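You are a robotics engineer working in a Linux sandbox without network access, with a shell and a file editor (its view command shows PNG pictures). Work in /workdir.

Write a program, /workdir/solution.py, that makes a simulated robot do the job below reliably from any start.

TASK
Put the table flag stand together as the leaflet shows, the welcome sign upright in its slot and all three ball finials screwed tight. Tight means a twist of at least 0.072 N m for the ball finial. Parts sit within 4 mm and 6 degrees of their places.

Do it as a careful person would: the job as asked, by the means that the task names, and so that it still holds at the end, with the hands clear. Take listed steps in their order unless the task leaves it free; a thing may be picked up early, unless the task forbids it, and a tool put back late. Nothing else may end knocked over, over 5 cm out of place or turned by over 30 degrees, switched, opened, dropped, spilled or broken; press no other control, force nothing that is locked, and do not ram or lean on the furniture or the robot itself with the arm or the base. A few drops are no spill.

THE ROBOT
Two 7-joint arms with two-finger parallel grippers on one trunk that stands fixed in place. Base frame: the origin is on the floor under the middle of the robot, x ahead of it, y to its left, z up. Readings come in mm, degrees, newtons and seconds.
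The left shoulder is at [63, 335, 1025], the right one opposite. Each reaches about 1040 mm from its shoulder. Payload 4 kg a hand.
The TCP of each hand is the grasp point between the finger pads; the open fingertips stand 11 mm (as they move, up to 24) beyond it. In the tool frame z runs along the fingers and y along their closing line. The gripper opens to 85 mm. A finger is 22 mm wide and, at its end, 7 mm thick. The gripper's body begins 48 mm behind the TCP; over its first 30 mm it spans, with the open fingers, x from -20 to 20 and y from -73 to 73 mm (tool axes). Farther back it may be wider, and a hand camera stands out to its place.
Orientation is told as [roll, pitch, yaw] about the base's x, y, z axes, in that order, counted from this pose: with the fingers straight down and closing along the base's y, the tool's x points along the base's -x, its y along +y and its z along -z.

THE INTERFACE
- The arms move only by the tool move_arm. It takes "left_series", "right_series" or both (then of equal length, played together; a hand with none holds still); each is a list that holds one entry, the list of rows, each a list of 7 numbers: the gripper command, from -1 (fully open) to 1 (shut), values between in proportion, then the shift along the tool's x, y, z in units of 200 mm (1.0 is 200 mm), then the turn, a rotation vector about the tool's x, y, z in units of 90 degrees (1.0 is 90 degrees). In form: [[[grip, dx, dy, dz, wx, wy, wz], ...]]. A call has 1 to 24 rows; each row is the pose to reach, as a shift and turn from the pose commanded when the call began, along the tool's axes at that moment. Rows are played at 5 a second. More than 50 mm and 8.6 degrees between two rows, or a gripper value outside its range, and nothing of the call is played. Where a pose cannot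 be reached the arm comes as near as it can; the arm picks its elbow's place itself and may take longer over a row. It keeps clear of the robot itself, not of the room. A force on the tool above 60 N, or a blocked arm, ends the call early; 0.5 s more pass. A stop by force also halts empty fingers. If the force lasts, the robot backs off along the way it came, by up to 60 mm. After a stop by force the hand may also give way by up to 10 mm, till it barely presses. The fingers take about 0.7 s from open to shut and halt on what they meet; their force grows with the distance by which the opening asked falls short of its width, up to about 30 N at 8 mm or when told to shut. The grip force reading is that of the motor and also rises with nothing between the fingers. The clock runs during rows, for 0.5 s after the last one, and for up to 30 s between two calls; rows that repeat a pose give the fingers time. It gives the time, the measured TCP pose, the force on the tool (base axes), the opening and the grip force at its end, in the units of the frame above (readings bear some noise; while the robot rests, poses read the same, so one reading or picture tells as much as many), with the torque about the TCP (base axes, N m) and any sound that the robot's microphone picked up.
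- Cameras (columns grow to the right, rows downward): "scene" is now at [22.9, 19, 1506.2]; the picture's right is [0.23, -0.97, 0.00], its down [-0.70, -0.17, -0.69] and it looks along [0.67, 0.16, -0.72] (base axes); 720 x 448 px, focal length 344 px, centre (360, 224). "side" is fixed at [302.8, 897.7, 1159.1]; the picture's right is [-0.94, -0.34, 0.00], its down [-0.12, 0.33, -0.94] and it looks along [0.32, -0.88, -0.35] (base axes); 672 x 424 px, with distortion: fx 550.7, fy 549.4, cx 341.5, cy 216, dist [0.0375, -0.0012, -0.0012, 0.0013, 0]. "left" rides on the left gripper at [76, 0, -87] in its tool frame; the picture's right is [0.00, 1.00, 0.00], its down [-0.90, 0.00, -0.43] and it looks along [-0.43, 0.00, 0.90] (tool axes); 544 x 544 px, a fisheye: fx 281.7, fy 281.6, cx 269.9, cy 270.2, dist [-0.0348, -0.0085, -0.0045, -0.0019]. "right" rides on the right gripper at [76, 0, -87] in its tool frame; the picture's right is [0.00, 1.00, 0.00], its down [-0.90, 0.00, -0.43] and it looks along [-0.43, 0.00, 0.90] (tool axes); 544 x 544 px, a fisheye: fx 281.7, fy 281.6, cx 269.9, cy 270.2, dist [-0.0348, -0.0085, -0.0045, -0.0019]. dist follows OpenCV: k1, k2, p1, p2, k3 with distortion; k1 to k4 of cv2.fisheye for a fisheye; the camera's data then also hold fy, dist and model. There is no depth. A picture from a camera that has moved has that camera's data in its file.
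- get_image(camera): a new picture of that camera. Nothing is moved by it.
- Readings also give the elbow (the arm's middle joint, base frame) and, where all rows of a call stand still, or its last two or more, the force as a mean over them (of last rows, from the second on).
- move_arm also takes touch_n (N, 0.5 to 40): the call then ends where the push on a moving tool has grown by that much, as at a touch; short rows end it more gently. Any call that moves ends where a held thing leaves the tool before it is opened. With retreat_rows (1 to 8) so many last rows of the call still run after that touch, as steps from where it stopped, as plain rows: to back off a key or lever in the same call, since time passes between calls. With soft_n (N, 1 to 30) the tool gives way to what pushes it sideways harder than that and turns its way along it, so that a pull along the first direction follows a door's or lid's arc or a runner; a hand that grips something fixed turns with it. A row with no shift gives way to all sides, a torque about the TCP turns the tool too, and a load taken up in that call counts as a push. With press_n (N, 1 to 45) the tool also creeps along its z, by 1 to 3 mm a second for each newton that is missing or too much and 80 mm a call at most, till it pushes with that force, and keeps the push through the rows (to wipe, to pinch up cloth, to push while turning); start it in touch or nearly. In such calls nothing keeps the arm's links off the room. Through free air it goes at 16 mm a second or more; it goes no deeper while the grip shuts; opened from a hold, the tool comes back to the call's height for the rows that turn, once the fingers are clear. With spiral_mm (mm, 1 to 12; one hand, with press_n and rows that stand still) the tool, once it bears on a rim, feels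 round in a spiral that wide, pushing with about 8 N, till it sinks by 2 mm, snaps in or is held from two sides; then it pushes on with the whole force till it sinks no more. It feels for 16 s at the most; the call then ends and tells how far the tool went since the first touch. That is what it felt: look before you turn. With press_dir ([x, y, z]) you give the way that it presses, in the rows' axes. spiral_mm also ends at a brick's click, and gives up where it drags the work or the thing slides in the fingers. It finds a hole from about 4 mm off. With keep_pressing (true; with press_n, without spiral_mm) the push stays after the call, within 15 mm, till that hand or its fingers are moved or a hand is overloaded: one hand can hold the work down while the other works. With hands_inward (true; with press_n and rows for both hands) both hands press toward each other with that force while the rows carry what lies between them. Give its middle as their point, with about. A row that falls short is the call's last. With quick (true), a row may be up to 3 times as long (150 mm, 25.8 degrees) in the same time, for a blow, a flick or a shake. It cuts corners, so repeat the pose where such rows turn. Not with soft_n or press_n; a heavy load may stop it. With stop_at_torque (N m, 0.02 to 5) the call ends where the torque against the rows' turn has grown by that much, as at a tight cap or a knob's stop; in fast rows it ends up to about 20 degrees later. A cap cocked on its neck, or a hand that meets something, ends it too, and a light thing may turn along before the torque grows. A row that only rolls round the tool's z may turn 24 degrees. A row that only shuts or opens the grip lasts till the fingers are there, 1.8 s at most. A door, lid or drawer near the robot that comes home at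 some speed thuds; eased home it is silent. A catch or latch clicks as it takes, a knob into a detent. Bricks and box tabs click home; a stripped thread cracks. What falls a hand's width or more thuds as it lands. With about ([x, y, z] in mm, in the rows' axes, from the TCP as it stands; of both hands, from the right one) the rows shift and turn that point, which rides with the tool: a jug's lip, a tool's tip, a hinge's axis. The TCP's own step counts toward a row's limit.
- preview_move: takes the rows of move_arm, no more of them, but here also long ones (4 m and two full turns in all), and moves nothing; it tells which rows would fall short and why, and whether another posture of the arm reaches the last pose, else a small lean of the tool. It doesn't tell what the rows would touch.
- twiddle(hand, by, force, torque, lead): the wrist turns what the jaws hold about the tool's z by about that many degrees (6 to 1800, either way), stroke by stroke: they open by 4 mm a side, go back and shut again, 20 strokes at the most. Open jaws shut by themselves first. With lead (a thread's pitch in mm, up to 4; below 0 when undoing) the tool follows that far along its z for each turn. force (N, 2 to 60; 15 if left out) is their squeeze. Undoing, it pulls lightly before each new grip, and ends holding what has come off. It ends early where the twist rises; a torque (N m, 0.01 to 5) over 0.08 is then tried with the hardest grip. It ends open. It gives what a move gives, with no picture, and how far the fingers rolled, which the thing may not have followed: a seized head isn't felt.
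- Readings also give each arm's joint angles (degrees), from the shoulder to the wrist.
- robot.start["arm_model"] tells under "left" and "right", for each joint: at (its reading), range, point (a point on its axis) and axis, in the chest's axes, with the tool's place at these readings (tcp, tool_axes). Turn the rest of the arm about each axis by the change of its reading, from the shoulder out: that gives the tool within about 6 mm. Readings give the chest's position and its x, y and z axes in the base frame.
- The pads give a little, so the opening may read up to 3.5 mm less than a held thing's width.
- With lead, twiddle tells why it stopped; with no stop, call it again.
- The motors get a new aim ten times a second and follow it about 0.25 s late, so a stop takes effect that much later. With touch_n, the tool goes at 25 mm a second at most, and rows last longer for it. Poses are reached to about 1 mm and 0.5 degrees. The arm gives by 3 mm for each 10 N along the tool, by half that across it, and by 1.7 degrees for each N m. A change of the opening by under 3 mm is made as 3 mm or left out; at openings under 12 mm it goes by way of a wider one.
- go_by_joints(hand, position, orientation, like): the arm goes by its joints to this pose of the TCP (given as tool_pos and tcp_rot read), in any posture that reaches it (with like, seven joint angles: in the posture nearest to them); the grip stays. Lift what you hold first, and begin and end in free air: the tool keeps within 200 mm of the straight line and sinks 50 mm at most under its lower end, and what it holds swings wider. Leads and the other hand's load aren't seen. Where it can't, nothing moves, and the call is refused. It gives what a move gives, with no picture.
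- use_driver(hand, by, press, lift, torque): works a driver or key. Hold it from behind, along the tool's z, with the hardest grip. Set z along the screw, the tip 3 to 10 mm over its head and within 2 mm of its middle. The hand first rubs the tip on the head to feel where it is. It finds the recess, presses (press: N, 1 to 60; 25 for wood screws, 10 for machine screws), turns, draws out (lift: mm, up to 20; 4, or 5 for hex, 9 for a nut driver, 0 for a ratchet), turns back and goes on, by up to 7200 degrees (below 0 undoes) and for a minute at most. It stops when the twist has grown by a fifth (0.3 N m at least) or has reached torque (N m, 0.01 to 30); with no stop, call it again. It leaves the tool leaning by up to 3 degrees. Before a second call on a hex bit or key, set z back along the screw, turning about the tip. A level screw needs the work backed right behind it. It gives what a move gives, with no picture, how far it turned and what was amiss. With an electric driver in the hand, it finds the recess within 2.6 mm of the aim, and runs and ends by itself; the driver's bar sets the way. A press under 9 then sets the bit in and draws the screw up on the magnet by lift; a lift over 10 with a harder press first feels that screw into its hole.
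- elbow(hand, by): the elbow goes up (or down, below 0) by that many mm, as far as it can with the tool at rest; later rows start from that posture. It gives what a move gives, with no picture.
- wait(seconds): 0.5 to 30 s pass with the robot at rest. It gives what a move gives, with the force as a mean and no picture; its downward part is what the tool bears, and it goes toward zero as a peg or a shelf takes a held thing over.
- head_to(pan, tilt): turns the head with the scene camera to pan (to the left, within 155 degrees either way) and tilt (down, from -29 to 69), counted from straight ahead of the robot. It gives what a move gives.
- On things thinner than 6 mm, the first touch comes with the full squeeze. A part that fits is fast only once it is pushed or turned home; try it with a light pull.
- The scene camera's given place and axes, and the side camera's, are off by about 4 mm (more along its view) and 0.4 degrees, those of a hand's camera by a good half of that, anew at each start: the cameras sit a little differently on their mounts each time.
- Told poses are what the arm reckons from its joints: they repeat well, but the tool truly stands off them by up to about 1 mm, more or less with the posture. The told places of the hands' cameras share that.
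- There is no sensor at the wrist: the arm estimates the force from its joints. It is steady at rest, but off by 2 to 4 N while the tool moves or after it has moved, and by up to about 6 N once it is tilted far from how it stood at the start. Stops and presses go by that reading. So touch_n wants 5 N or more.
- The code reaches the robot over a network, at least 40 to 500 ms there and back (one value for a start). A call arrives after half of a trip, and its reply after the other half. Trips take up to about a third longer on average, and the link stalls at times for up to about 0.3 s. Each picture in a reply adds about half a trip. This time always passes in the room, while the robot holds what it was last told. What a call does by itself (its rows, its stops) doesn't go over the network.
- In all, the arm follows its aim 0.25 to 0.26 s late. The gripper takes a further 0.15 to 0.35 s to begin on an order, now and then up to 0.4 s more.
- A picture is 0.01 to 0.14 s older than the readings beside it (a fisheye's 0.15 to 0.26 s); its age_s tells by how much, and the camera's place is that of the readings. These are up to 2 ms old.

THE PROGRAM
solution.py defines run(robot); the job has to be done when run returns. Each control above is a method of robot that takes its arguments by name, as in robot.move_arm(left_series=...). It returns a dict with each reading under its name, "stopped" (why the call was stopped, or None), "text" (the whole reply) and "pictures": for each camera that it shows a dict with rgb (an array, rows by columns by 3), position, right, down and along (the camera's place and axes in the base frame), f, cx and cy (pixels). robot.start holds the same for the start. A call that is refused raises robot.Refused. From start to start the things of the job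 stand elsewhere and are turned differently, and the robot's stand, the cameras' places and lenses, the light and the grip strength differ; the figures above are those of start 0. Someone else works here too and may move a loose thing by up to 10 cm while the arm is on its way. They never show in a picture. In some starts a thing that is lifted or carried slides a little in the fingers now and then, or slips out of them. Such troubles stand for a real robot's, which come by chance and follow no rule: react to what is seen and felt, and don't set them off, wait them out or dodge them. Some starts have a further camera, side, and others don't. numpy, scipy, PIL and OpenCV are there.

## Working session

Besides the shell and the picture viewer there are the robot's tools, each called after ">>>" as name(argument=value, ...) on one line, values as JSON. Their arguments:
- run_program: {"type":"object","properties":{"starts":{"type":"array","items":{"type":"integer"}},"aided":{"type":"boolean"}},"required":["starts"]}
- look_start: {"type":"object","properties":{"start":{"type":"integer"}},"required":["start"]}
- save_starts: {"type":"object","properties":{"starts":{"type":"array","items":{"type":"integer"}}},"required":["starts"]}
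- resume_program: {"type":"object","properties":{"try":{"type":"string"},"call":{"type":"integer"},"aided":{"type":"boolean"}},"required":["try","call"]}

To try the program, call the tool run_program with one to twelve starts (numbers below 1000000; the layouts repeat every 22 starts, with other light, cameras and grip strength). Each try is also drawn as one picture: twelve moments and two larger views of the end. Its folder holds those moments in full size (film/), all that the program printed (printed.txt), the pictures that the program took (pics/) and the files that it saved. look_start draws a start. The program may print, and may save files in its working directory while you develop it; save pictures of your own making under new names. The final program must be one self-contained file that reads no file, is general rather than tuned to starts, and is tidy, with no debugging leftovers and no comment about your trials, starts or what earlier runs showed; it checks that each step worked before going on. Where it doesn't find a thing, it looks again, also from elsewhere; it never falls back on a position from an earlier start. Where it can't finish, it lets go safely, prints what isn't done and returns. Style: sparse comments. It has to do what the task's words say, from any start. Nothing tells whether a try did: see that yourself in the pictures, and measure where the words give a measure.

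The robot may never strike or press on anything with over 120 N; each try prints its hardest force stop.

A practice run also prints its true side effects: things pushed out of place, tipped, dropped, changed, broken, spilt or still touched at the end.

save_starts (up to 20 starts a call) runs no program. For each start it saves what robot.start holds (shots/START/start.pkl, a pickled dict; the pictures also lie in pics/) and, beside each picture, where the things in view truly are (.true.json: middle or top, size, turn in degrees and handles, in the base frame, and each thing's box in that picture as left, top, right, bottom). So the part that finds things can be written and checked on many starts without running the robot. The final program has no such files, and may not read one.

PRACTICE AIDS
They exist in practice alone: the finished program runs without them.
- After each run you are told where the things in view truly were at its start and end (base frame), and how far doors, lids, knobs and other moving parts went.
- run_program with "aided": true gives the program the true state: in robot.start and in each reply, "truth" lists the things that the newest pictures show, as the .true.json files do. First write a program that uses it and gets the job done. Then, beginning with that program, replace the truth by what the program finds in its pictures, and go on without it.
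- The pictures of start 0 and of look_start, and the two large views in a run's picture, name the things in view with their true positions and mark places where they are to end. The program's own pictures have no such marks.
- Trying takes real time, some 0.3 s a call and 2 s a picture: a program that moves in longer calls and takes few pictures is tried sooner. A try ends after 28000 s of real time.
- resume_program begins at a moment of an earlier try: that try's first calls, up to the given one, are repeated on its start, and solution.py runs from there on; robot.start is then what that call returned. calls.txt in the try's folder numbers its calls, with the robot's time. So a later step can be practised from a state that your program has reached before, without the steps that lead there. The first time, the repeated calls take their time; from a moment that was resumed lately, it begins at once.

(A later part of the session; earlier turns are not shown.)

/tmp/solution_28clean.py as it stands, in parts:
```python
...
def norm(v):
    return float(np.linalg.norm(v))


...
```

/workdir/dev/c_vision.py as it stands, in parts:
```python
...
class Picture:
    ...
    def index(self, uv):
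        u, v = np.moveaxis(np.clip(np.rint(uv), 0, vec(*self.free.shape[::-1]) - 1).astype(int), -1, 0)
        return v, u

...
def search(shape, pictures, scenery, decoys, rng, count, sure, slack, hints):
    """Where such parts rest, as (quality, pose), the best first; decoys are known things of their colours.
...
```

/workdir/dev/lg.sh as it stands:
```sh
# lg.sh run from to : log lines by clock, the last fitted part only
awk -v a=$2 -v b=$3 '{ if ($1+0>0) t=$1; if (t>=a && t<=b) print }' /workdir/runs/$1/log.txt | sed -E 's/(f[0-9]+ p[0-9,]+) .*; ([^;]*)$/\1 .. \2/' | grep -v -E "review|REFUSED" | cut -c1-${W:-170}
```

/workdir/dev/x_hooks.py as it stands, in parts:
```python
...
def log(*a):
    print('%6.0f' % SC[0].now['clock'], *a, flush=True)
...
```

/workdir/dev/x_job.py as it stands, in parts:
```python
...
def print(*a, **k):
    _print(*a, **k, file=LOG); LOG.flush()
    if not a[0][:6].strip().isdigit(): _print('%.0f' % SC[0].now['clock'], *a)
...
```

View /tmp/m.png

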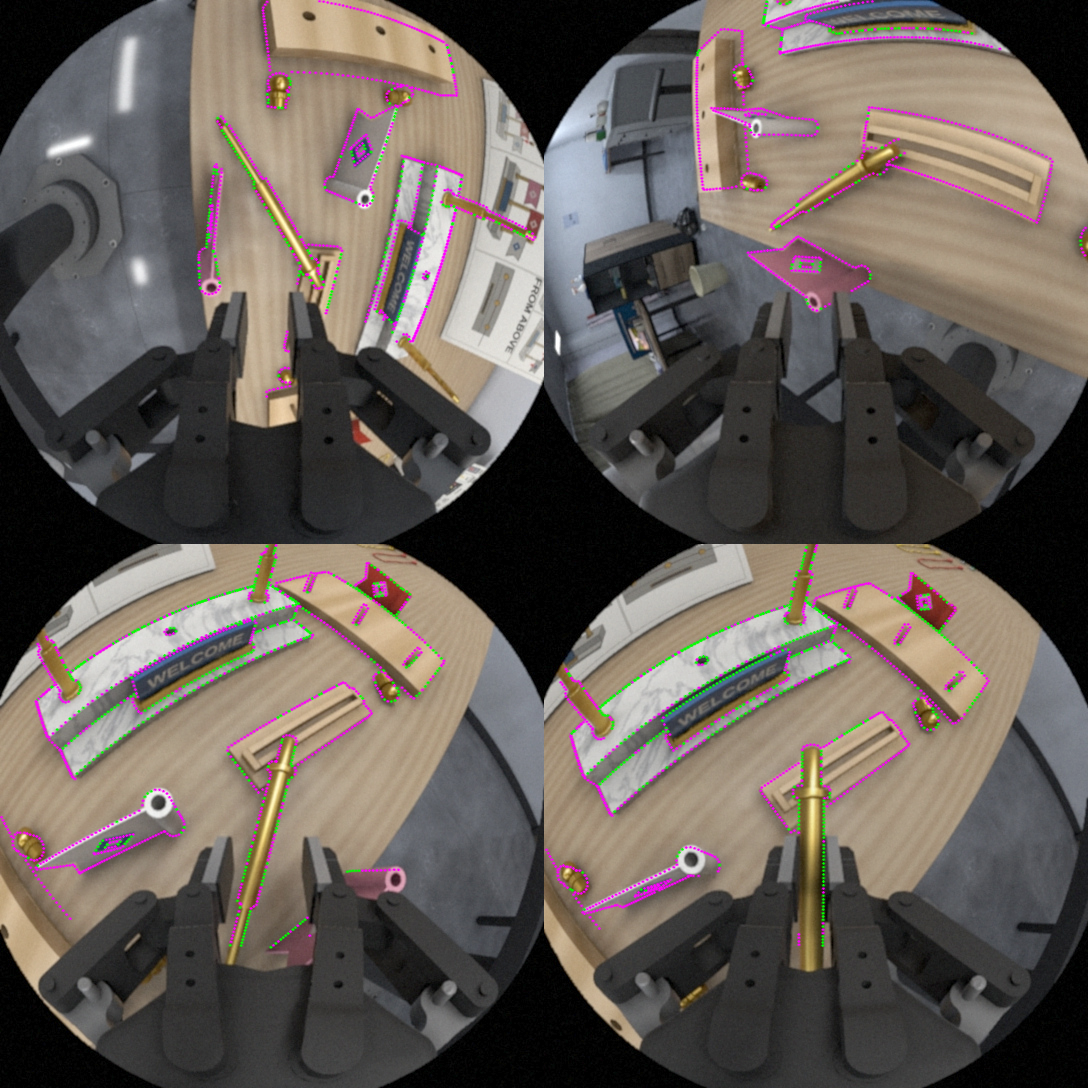

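```bash
cd /workdir/dev; export OMP_NUM_THREADS=1; cat > t_tmp.py <<'E'
import glob,re,numpy as np,collections
R=collections.defaultdict(list)
for f in sorted(glob.glob('/workdir/runs/03[158]_start*/log.txt')):
    L=open(f).read().split('\n'); stage=False
    for i,l in enumerate(L):
        if ' carry ' in l: stage=True
        elif stage and 'fit_load' in l:
            stage=False
            parts=l.split('; '); a=parts[-1]
            m=re.findall(r'(\d+)/(\d+) ',a.split(' d[')[0]+' '); e=re.search(r'err \[(.*?)\]',a)
            eh=re.search(r'err \[(.*?)\]',parts[0] if len(parts)==2 or 'mast' in a or ' m ' in a or 'short' in a else parts[1])
            if not e or not eh or len(m)<2: continue
            d=np.array(e.group(1).split(),float)-np.array(eh.group(1).split(),float)
            nxt=next((x for x in L[i+1:i+6] if 'carry' in x or 'fit_load' in x or 'Could' in x),'')
            r=sorted([int(x)/(int(y)+3) for x,y in m])
            R[a[:4].replace('tall','shor').replace('pink','flag').replace('whit','flag').replace('red ','flag')].append((r[-2],np.hypot(*d[:2]),'fit_load' in nxt,f.split('/')[3],l.split()[2],m))
for k,v in R.items():
    a=np.array([x[:3] for x in v]); print(k,len(v))
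    for lo,hi in ((0,.15),(.15,.25),(.25,.35),(.35,.45),(.45,1.1)):
        s=(a[:,0]>=lo)&(a[:,0]<hi)
        if s.any(): print('  ratio',lo,hi,'n',s.sum(),'pressed',int(a[s,2].sum()),'err median %.1f'%np.median(a[s,1]),'>3.5:',(a[s,1]>3.5).sum())
    for x in v:
        if x[1]>3.5 and x[2]: print('     ',x[3],x[4],'%.2f %.1f'%x[:2],x[5])
E
python t_tmp.py; cat zf.py; python zf.py 038_start86 130 40 41
```

```text
from lib import *
# zf.py run half fN... : the fitted parts drawn in each picture of a fit, round the last part
D,h=sys.argv[1],int(sys.argv[2]); ims=[]; size=int(os.environ.get('S',330))
for n in sys.argv[3:]:
    f=load_fit(D,int(n))
    for p in f['pictures']:
        im=draw(p,[] if os.environ.get('RAW') else f['parts'],size/2/h,(f['parts'][-1].middle,h),f['scenery']); cv2.putText(im,'f%s p%d'%(n,p.n),(4,18),0,.6,(0,0,255),2); ims.append(im)
tile(ims,int(os.environ.get('C',4)))Traceback (most recent call last):
  File "/workdir/dev/t_tmp.py", line 11, in <module>
    eh=re.search(r'err \[(.*?)\]',parts[0] if len(parts)==2 or 'mast' in a or ' m ' in a or 'short' in a else parts[1])
                                                                                                              ~~~~~^^^
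IndexError: list index out of range
```

View /tmp/m.png

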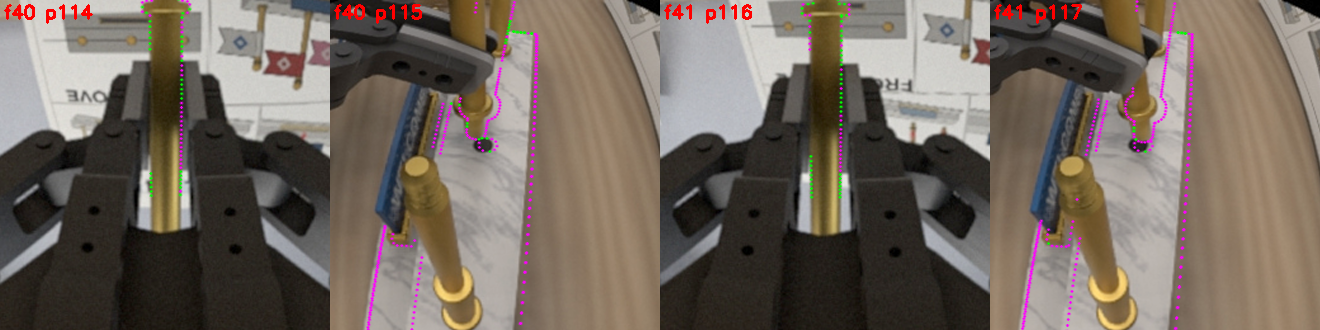

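```bash
cd /workdir/dev; sed -i "s/parts=l.split('; '); a=parts\[-1\]/parts=l.split('; '); a=parts[-1]\n            if len(parts)<2: continue/" t_tmp.py; python t_tmp.py | cut -c1-150; for x in "88 200 260" "90 1085 1130" "93 890 935" "92 660 990"; do set -- $x; echo == $1; W=190 sh lg.sh 038_start$1 $2 $3 | grep -v -E "inspect|carry False|STEP"; done
```

```text
welc 53
  ratio 0.25 0.35 n 1 pressed 1 err median 1.3 >3.5: 0
  ratio 0.35 0.45 n 4 pressed 4 err median 0.7 >3.5: 1
  ratio 0.45 1.1 n 48 pressed 27 err median 0.6 >3.5: 1
      031_start54 f9 0.43 4.1 [('34', '76'), ('35', '49')]
shor 176
  ratio 0 0.15 n 8 pressed 2 err median 12.2 >3.5: 7
  ratio 0.15 0.25 n 14 pressed 5 err median 8.5 >3.5: 13
  ratio 0.25 0.35 n 6 pressed 1 err median 5.2 >3.5: 3
  ratio 0.35 0.45 n 5 pressed 2 err median 0.4 >3.5: 1
  ratio 0.45 1.1 n 143 pressed 91 err median 0.7 >3.5: 1
      031_start64 f14 0.20 12.0 [('61', '88'), ('18', '88')]
      035_start79 f11 0.16 13.4 [('61', '98'), ('24', '148')]
      035_start79 f13 0.13 14.3 [('53', '90'), ('20', '150')]
      035_start79 f15 0.11 12.3 [('56', '89'), ('17', '147')]
      038_start86 f41 0.33 10.4 [('59', '97'), ('25', '73')]
      038_start90 f34 0.20 10.1 [('76', '109'), ('19', '94')]
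      038_start92 f12 0.22 4.1 [('71', '111'), ('17', '73')]
      038_start92 f28 0.16 3.8 [('26', '87'), ('23', '141'), ('2', '40')]
flag 138
  ratio 0 0.15 n 1 pressed 1 err median 0.9 >3.5: 0
  ratio 0.25 0.35 n 6 pressed 5 err median 1.0 >3.5: 0
  ratio 0.35 0.45 n 18 pressed 12 err median 0.8 >3.5: 0
  ratio 0.45 1.1 n 113 pressed 76 err median 0.5 >3.5: 0
ball 176
  ratio 0 0.15 n 7 pressed 3 err median 1.7 >3.5: 1
  ratio 0.15 0.25 n 5 pressed 1 err median 1.1 >3.5: 0
  ratio 0.25 0.35 n 37 pressed 19 err median 0.8 >3.5: 0
  ratio 0.35 0.45 n 50 pressed 31 err median 0.9 >3.5: 0
  ratio 0.45 1.1 n 77 pressed 45 err median 0.6 >3.5: 0
== 88
   200  offset [ 0.2 -0.5  0.2]
   200  confirm f6 p26,27 .. welcom 69/89 55/72 d[ 0.2 -0.4 -0.8] err [ 1.2 -0.  -0.8] yaw -94/-94 tilt 0/0
   227 examine short mast True p29 [654.9 363.4 813.2] err [-0.1  3.4 -2.8] yaw 41/0 tilt 4/0
   227 pick short mast left w12 slew 0 lean 41 [653.  373.2 813.4]
Could not set a mast: the short mast has moved
== 90
  1100 examine short mast True p115 [637.7 151.  811.6] err [-3.3 -5.   2.6] yaw -0/-69 tilt 7/0
  1100 pick short mast left w12 slew 0 lean 42 [627.8 151.  811.6]
Could not set a mast: the short mast has moved
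== 93
   916 examine short mast True p106 [678.5 269.2 763. ] err [-2.5 -9.8 -4. ] yaw 147/175 tilt 69/70
   916 pick short mast left w12 slew 0 lean 20 [673.1 262.8 772.5]
Could not set a mast: the short mast has moved
== 92
   662 examine tall mast True p74 [711.7 338.4 832.7] err [ 0.7  1.4 -0.3] yaw 14/-15 tilt 0/0
   662 pick tall mast left w12 slew 0 lean 45 [702.1 341.2 814.6]
   680  close_in left open 12.0 off [-0.4 -0.8  0.8] F [-1.8, 0.1, -1.0] | f22 p75 tall m 85/113 d[ 0.5 -0.9  0. ] err [ 1.2  0.5 -0.3] yaw 14/-15 tilt 0/0
   683  fit_load f23 p76 tall m 58/98 d[0.2 0.1 0.1] err [ 0.7  0.5 -0.7] tilt 0/0
   687 DROPPED tall mast [712.7 337.4 877.3]
Could not set a mast: deliberate slip
   714 examine base True p78 [739.5  77.5 755.6] err [ 0.5 -0.5  0.6] yaw -94/-94 tilt 0/0
   731  carry True lean 48
   737  fit_load f27 p79,80 .. tall m 40/88 9/35 d[ 8.9 -5.5 -6.2] err [ 9.1 -5.4 35.3] tilt 7/10
   748  carry True lean 51
   779  fit_load f28 p81,82,83 .. tall m 26/87 23/141 2/40 d[ 0.   0.5 -0.8] err [ 4.6 -0.1 33. ] tilt 3/32
   783   ! move_arm stopped in row 6 (left hand): touch 
   786   ! move_arm stopped in row 5 (left hand): touch 
   788   ! move_arm stopped in row 4 (left hand): touch 
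   806   ! move_arm {'the left tool went since the first touch': [-0.5, -0.5, -1.2]} [[-0.5, -0.5, -1.2]]
   809  fit_load f29 p84,85 .. tall m 32/73 2/5 d[ 2.3 -1.1  4. ] err [ 4.5 -1.9 37.3] tilt 22/38
   809  offset [36.8 18.1 21.6]
Could not set a mast: the left arm fell short
   842 examine base True p87 [739.1  77.5 755.2] err [ 0.1 -0.5  0.2] yaw -94/-94 tilt 0/0
   862  carry True lean 35
   874  fit_load f33 p88,89 .. tall m 27/81 9/100 d[ 1.3 -1.6 -0.7] err [18.5 -8.1 34. ] tilt 1/9
   874 presence tall mast 0.50 [88, 89]
   880  carry True lean 36
   891  fit_load f34 p90,91 .. tall m 30/77 13/93 d[-9.3  4.2  8.4] err [ 8.9 -3.7 42. ] tilt 4/10
   898  carry True lean 43
   905  fit_load f35 p92,93 .. tall m 29/73 16/76 d[-1.8 -0.5 -0.2] err [ 5.  -2.1 37.9] tilt 5/2
   911  carry True lean 41
   918  fit_load f36 p94,95 .. tall m 32/73 16/67 d[-0.1  0.1  0.2] err [ 5.7 -1.9 37.5] tilt 4/3
   924  carry True lean 41
   934  fit_load f37 p96,97 .. tall m 30/87 39/113 d[-5.   1.5 -8.4] err [ 0.9 -0.3 29. ] tilt 2/4
   944  carry True lean 44
   951  fit_load f38 p98,99 .. tall m 34/86 14/77 d[ 1.1 -0.4 -0. ] err [-0.1 -0.3 27.9] tilt 0/5
   957  carry True lean 46
   964  fit_load f39 p100,101 .. tall m 37/90 24/78 d[ 2.2 -0.5 -0.2] err [ 1.1 -1.6 27.5] tilt 2/4
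   971  carry True lean 50
   978  fit_load f40 p102,103 .. tall m 32/92 28/95 d[ 0.8 -0.3 -0.6] err [ 0.7 -0.8 27. ] tilt 1/3
Could not set a mast: the tall mast doesn't go in
   978 survey 
```

```bash
cd /workdir/dev; cat > t_tmp2.py <<'E'
import glob,re,numpy as np,collections
V=lambda s:np.array(s.split(),float)
N=collections.Counter()
for f in sorted(glob.glob('/workdir/runs/03[158]_start*/log.txt')+glob.glob('/workdir/runs/028_start*/log.txt')):
    for l in open(f):
        if ('fit_load' in l or 'close_in' in l) and ';' not in l:
            d=re.search(r' d\[(.*?)\] err \[(.*?)\]',l)
            if not d: continue
            k=l.split()[1]; a=l[l.index(' f',16):]; nm=a.split()[2][:4]; N[k,nm]+=1
            d,e=V(d.group(1)),V(d.group(2))
            if np.linalg.norm(d)>4.5 or np.linalg.norm(e)>4.5: print(f.split('/')[3],k,a.strip()[:110],'| before %.1f after %.1f'%(np.linalg.norm(e-d),np.linalg.norm(e)))
print(N)
E
python t_tmp2.py | sort -k5,5 -s | cut -c1-170
```

```text
Counter({('close_in', 'ball'): 173, ('fit_load', 'ball'): 167, ('close_in', 'shor'): 99, ('fit_load', 'shor'): 99, ('close_in', 'pink'): 53, ('fit_load', 'pink'): 53, ('c
031_start55 fit_load f94 p189 ball f 30/48 d[-0.7  0.8 -5.1] err [-1.   0.8 -4.7] tilt 80/88 | before 0.5 after 4.9
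031_start64 fit_load f130 p224 ball f 26/41 d[ 2.6 -1.5 -4.9] err [ 1.8 -1.6 -3.8] tilt 85/88 | before 1.4 after 4.5
035_start82 close_in f117 p234 ball f 12/43 d[-1.4 -3.6  0. ] err [-1.5 -1.6 -5.5] yaw -137/-48 tilt 87/0 | before 5.9 after 5.9
035_start82 fit_load f118 p235 ball f 13/31 d[4.7 1.4 0.5] err [ 2.4  0.5 -5.6] tilt 110/1 | before 6.6 after 6.1
035_start82 close_in f131 p252 ball f 14/43 d[-1.2 -0.1 -0. ] err [-2.8 -0.6 -5.9] yaw -172/59 tilt 90/0 | before 6.1 after 6.6
035_start82 fit_load f132 p253 ball f 9/34 d[1.7 0.7 0.6] err [-0.5 -0.2 -5.6] tilt 88/1 | before 6.6 after 5.6
035_start83 fit_load f4 p35 ball f 28/47 d[-0.5 -0.2 -5.5] err [ 0.3  0.3 -4.8] tilt 88/88 | before 1.2 after 4.8
038_start86 fit_load f2 p20 ball f 22/41 d[ 4.3  0.3 -6.8] err [ 4.1  0.3 -3.9] tilt 81/88 | before 2.9 after 5.7
035_start84 fit_load f32 p84 pink f 94/144 d[ 4.8 -0.2 -2.1] err [-0.2 -0.6 -0.7] yaw 45/45 tilt 0/0 | before 5.2 after 0.9
035_start75 close_in f38 p97 red fl 67/84 d[ 1.1 -4.7  0.2] err [ 0.4 -4.3 -1.1] yaw -90/-90 tilt 0/0 | before 1.5 after 4.5
028_start46 fit_load f9 p33 short  76/104 d[ 1.   6.  -2.8] err [-0.6  6.  -3.3] tilt 2/0 | before 1.7 after 6.9
028_start47 close_in f10 p41 short  80/109 d[ 0.3 -4.2  0.4] err [-0.7 -4.7 -1.1] yaw 45/-10 tilt 0/0 | before 1.9 after 4.9
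028_start47 fit_load f11 p42 short  45/83 d[0.1 0.6 2.5] err [ 0.6 -4.8  1.6] tilt 3/0 | before 5.5 after 5.1
028_start52 fit_load f12 p43 short  77/121 d[ 3.2  3.8 -4. ] err [ 4.   4.9 -2. ] tilt 1/1 | before 2.4 after 6.6
028_start53 fit_load f14 p46 short  57/88 d[ 4.1  9.  -1.3] err [ 4.9  9.7 -3.8] tilt 4/0 | before 2.7 after 11.5
031_start58 fit_load f15 p50 short  50/92 d[ 0.5  5.7 -3.2] err [ 0.2  5.  -4.9] tilt 2/0 | before 1.9 after 7.0
031_start59 fit_load f14 p64 short  51/95 d[ 7.  -2.2 -1.9] err [ 7.7 -2.  -2. ] tilt 3/1 | before 0.7 after 8.2
031_start59 fit_load f20 p76 short  77/108 d[7.6 5.  0.2] err [ 7.5  4.7 -1. ] tilt 9/1 | before 1.2 after 8.9
031_start64 close_in f11 p40 short  67/108 d[ 0.7 -6.2  0. ] err [ 0.2 -6.2 -2.4] yaw 58/6 tilt 1/0 | before 2.5 after 6.7
031_start64 fit_load f12 p41 short  71/109 d[ 0.6 -8.4 -1.2] err [  1.7 -14.6  -3.3] tilt 6/1 | before 6.6 after 15.1
035_start78 fit_load f9 p33 short  66/124 d[ 4.2 -4.8 -1. ] err [ 3.8 -4.9 -2.2] tilt 2/0 | before 1.3 after 6.6
035_start79 fit_load f10 p43 short  59/98 d[  3.6 -13.6  -0.1] err [  3.1 -12.6  -1.1] tilt 13/0 | before 1.5 after 13.0
035_start79 fit_load f19 p61 short  54/94 d[ 3.6  3.9 -1.6] err [ 3.1  1.9 -1.5] tilt 2/1 | before 2.1 after 3.9
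035_start80 fit_load f16 p52 short  63/105 d[ 2.5 -3.4 -0.7] err [ 3.8 -4.1 -1.7] tilt 2/0 | before 1.8 after 5.8
035_start82 fit_load f16 p67 short  74/110 d[ 9.5 -4.8 -1.8] err [10.2 -5.3 -2.5] tilt 4/0 | before 1.1 after 11.8
035_start83 fit_load f17 p63 short  48/107 d[ 1.7 -0.5 -6. ] err [ 2.6 -0.7 -6. ] tilt 8/0 | before 0.9 after 6.6
035_start84 fit_load f15 p48 short  63/111 d[ 1.1 -0.3  0.7] err [ 4.1  1.7 -1.1] tilt 1/0 | before 4.0 after 4.6
035_start85 fit_load f16 p53 short  62/108 d[ -3.7   3.4 -11.7] err [-3.5  4.9  2.6] tilt 2/1 | before 14.4 after 6.6
038_start86 close_in f9 p38 short  73/104 d[ 0.1 -4.7  0. ] err [ 0.6 -4.8 -2.1] yaw -71/6 tilt 0/0 | before 2.2 after 5.3
038_start86 fit_load f10 p39 short  54/92 d[-0.6 -0.8  0.8] err [ 0.1 -5.  -1.5] tilt 1/1 | before 4.8 after 5.2
038_start86 close_in f12 p60 short  73/131 d[-3.2 -2.8 -1.2] err [-3.  -2.4  2.9] yaw -22/24 tilt 1/0 | before 4.1 after 4.8
038_start86 fit_load f13 p61 short  62/99 d[ 3.9  3.5 -4.7] err [1.4 0.2 0.3] tilt 0/0 | before 6.5 after 1.4
038_start90 fit_load f32 p133 short  84/114 d[ 7.8  7.  -6.1] err [ 9.   8.  -3.1] tilt 7/1 | before 3.4 after 12.4
038_start91 fit_load f7 p29 short  53/87 d[ 1.1  8.3 -3.1] err [ 1.5  8.1 -3. ] tilt 2/0 | before 0.5 after 8.8
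038_start92 fit_load f10 p50 short  67/115 d[ 3.7  8.6 -1.9] err [ 4.6  8.5 -2.6] tilt 4/0 | before 1.1 after 10.0
038_start93 fit_load f23 p113 short  64/96 d[0.1 0.5 0.2] err [ 2.5  0.4 -4.6] tilt 72/70 | before 5.4 after 5.3
028_start45 fit_load f19 p55 tall m 63/78 d[ 4.3  1.3 -0.8] err [ 4.7  1.4 -1.2] tilt 2/0 | before 0.6 after 5.0
028_start48 close_in f24 p61 tall m 90/114 d[ 0.7 -5.9 -0.5] err [ 1.5 -6.7 -0.9] yaw 34/-15 tilt 1/0 | before 1.2 after 6.9
028_start48 fit_load f25 p62 tall m 47/89 d[ 0.9 -1.8  0.3] err [ 3.2 -7.9 -1. ] tilt 4/0 | before 6.6 after 8.6
028_start50 fit_load f20 p59 tall m 66/93 d[10.2 -4.  -3.5] err [ 8.9 -2.6 -3.9] tilt 4/0 | before 2.0 after 10.1
028_start51 fit_load f21 p58 tall m 69/93 d[ 2.  -0.1  1.5] err [ 4.  -1.6 -1.5] tilt 1/0 | before 3.9 after 4.6
031_start54 close_in f23 p64 tall m 69/114 d[4.  3.  0.1] err [2.8 3.1 0.3] yaw -17/13 tilt 1/0 | before 1.2 after 4.2
031_start54 fit_load f24 p65 tall m 60/93 d[0.5 1.6 0.1] err [ 3.   3.5 -0.2] tilt 1/0 | before 3.2 after 4.6
031_start57 fit_load f24 p90 tall m 47/89 d[ 7.   0.2 -2.8] err [ 7.5  1.  -3.5] tilt 1/1 | before 1.2 after 8.3
031_start58 fit_load f21 p63 tall m 48/77 d[ 7.7  0.8 -2.1] err [ 8.3  0.7 -3.2] tilt 3/1 | before 1.3 after 8.9
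031_start60 fit_load f22 p66 tall m 62/93 d[ 1.3  2.6 -2. ] err [ 1.8  3.8 -2.2] tilt 2/0 | before 1.3 after 4.7
031_start63 fit_load f21 p59 tall m 46/75 d[ 0.8 -0.2 -0.6] err [ 4.1 -2.1 -0.5] tilt 1/0 | before 3.8 after 4.6
031_start64 close_in f23 p65 tall m 92/110 d[ 4.9 -0.7 -0.4] err [ 3.2 -1.3 -1.3] yaw -65/6 tilt 1/0 | before 2.0 after 3.7
031_start66 fit_load f17 p50 tall m 47/69 d[ 9.3 -2.   1.1] err [10.1 -2.3 -1. ] tilt 3/1 | before 2.3 after 10.4
035_start75 fit_load f20 p59 tall m 72/94 d[ 5.1 -2.6 -1.7] err [ 7.6 -4.2 -0.7] tilt 2/0 | before 3.1 after 8.7
035_start80 fit_load f22 p64 tall m 65/103 d[ 5.   3.6 -7.8] err [7.2 5.3 0.1] tilt 9/1 | before 8.4 after 8.9
038_start86 fit_load f39 p113 tall m 63/81 d[-1.2  0.7 -0.8] err [ 1.4 -2.4 -4.5] tilt 98/97 | before 5.5 after 5.3
038_start86 close_in f46 p140 tall m 68/140 d[-0.3  0.2 -0. ] err [ 0.9 -1.3  4.5] yaw -128/-123 tilt 91/92 | before 4.9 after 4.8
038_start88 fit_load f25 p77 tall m 56/103 d[13.6 -3.9 -4. ] err [13.5 -3.6 -4.3] tilt 5/0 | before 0.4 after 14.6
038_start93 fit_load f29 p125 tall m 61/81 d[0.8 1.1 0.1] err [ 4.6  0.9 -1.3] tilt 1/0 | before 4.1 after 4.9
028_start45 fit_load f2 p18 welcom 56/68 d[-0.1 -5.4 -7.1] err [-0.9 -3.7 -5.9] yaw -89/-89 tilt 5/1 | before 2.2 after 7.0
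031_start73 fit_load f2 p18 welcom 60/82 d[ 0.1 -1.5 -0.5] err [ 0.5 -1.6  4.8] yaw 93/-87 tilt 5/1 | before 5.3 after 5.1
035_start82 close_in f3 p23 welcom 58/86 d[-2.  0.  0.] err [ 0.2  6.2 -5.8] yaw 89/-91 tilt 1/0 | before 8.8 after 8.5
035_start83 close_in f5 p38 welcom 23/42 d[-1.7  0.   0. ] err [ 1.4  9.1 -8.9] yaw -91/-92 tilt 0/0 | before 13.1 after 12.8
035_start83 fit_load f6 p39 welcom 53/93 d[0.1 0.4 0.1] err [ 0.9  9.  -9.1] yaw -91/-91 tilt 1/0 | before 12.6 after 12.8
035_start85 fit_load f5 p29 welcom 34/53 d[-2.2  2.5 -8.2] err [-2.4  4.2 -7.4] yaw -63/-64 tilt 10/0 | before 1.9 after 8.8
```

```bash
cd /workdir; ls; ls dev; wc -l dev/[a-g]_*.py; cat dev/build.sh; ls runs | tail -20
```

```text
dev
pics
runs
shots
solution.py
start0
summ.py
a_core.py
b_boxes.py
b_shapes.py
base0.py
build.sh
c_vision.py
collect.py
core.py
d_motion.py
e1.py
e_scene.py
exp.py
f_handling.py
g_job.py
lay.py
lg.sh
lib.py
mkexp.py
mkres.py
mont.py
moved.py
old27
old28
old31
old35
restore.py
show.py
sim.py
stats.py
sub.py
t1.py
t_tmp.py
t_tmp2.py
tcal.py
tchk.py
tdims.py
tdraw.py
tex.py
tfin.py
tplan.py
trect.py
tsearch.py
tstuck.py
tsurvey.py
tsw.py
tsw2.py
ttw.py
ttw2.py
ttw3.py
ttw4.py
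util.py
x_drop.py
x_hooks.py
x_job.py
x_slip.py
x_survey.py
z.py
zf.py
   183 dev/a_core.py
   105 dev/b_boxes.py
   220 dev/b_shapes.py
   375 dev/c_vision.py
   199 dev/d_motion.py
   269 dev/e_scene.py
   392 dev/f_handling.py
   338 dev/g_job.py
  2081 total
cd /workdir/dev; cat a_core.py b_boxes.py b_shapes.py c_vision.py d_motion.py e_scene.py f_handling.py g_job.py > ../solution.py
if [ "$1" != clean ]; then cat x_hooks.py x_job.py $1 >> ../solution.py; fi
cd /tmp; python -c "exec(open(\"/workdir/solution.py\").read())"
035_start76
035_start77
035_start78
035_start79
035_start80
035_start81
035_start82
035_start83
035_start84
035_start85
036_start78
037_start82
038_start86
038_start87
038_start88
038_start89
038_start90
038_start91
038_start92
038_start93
```

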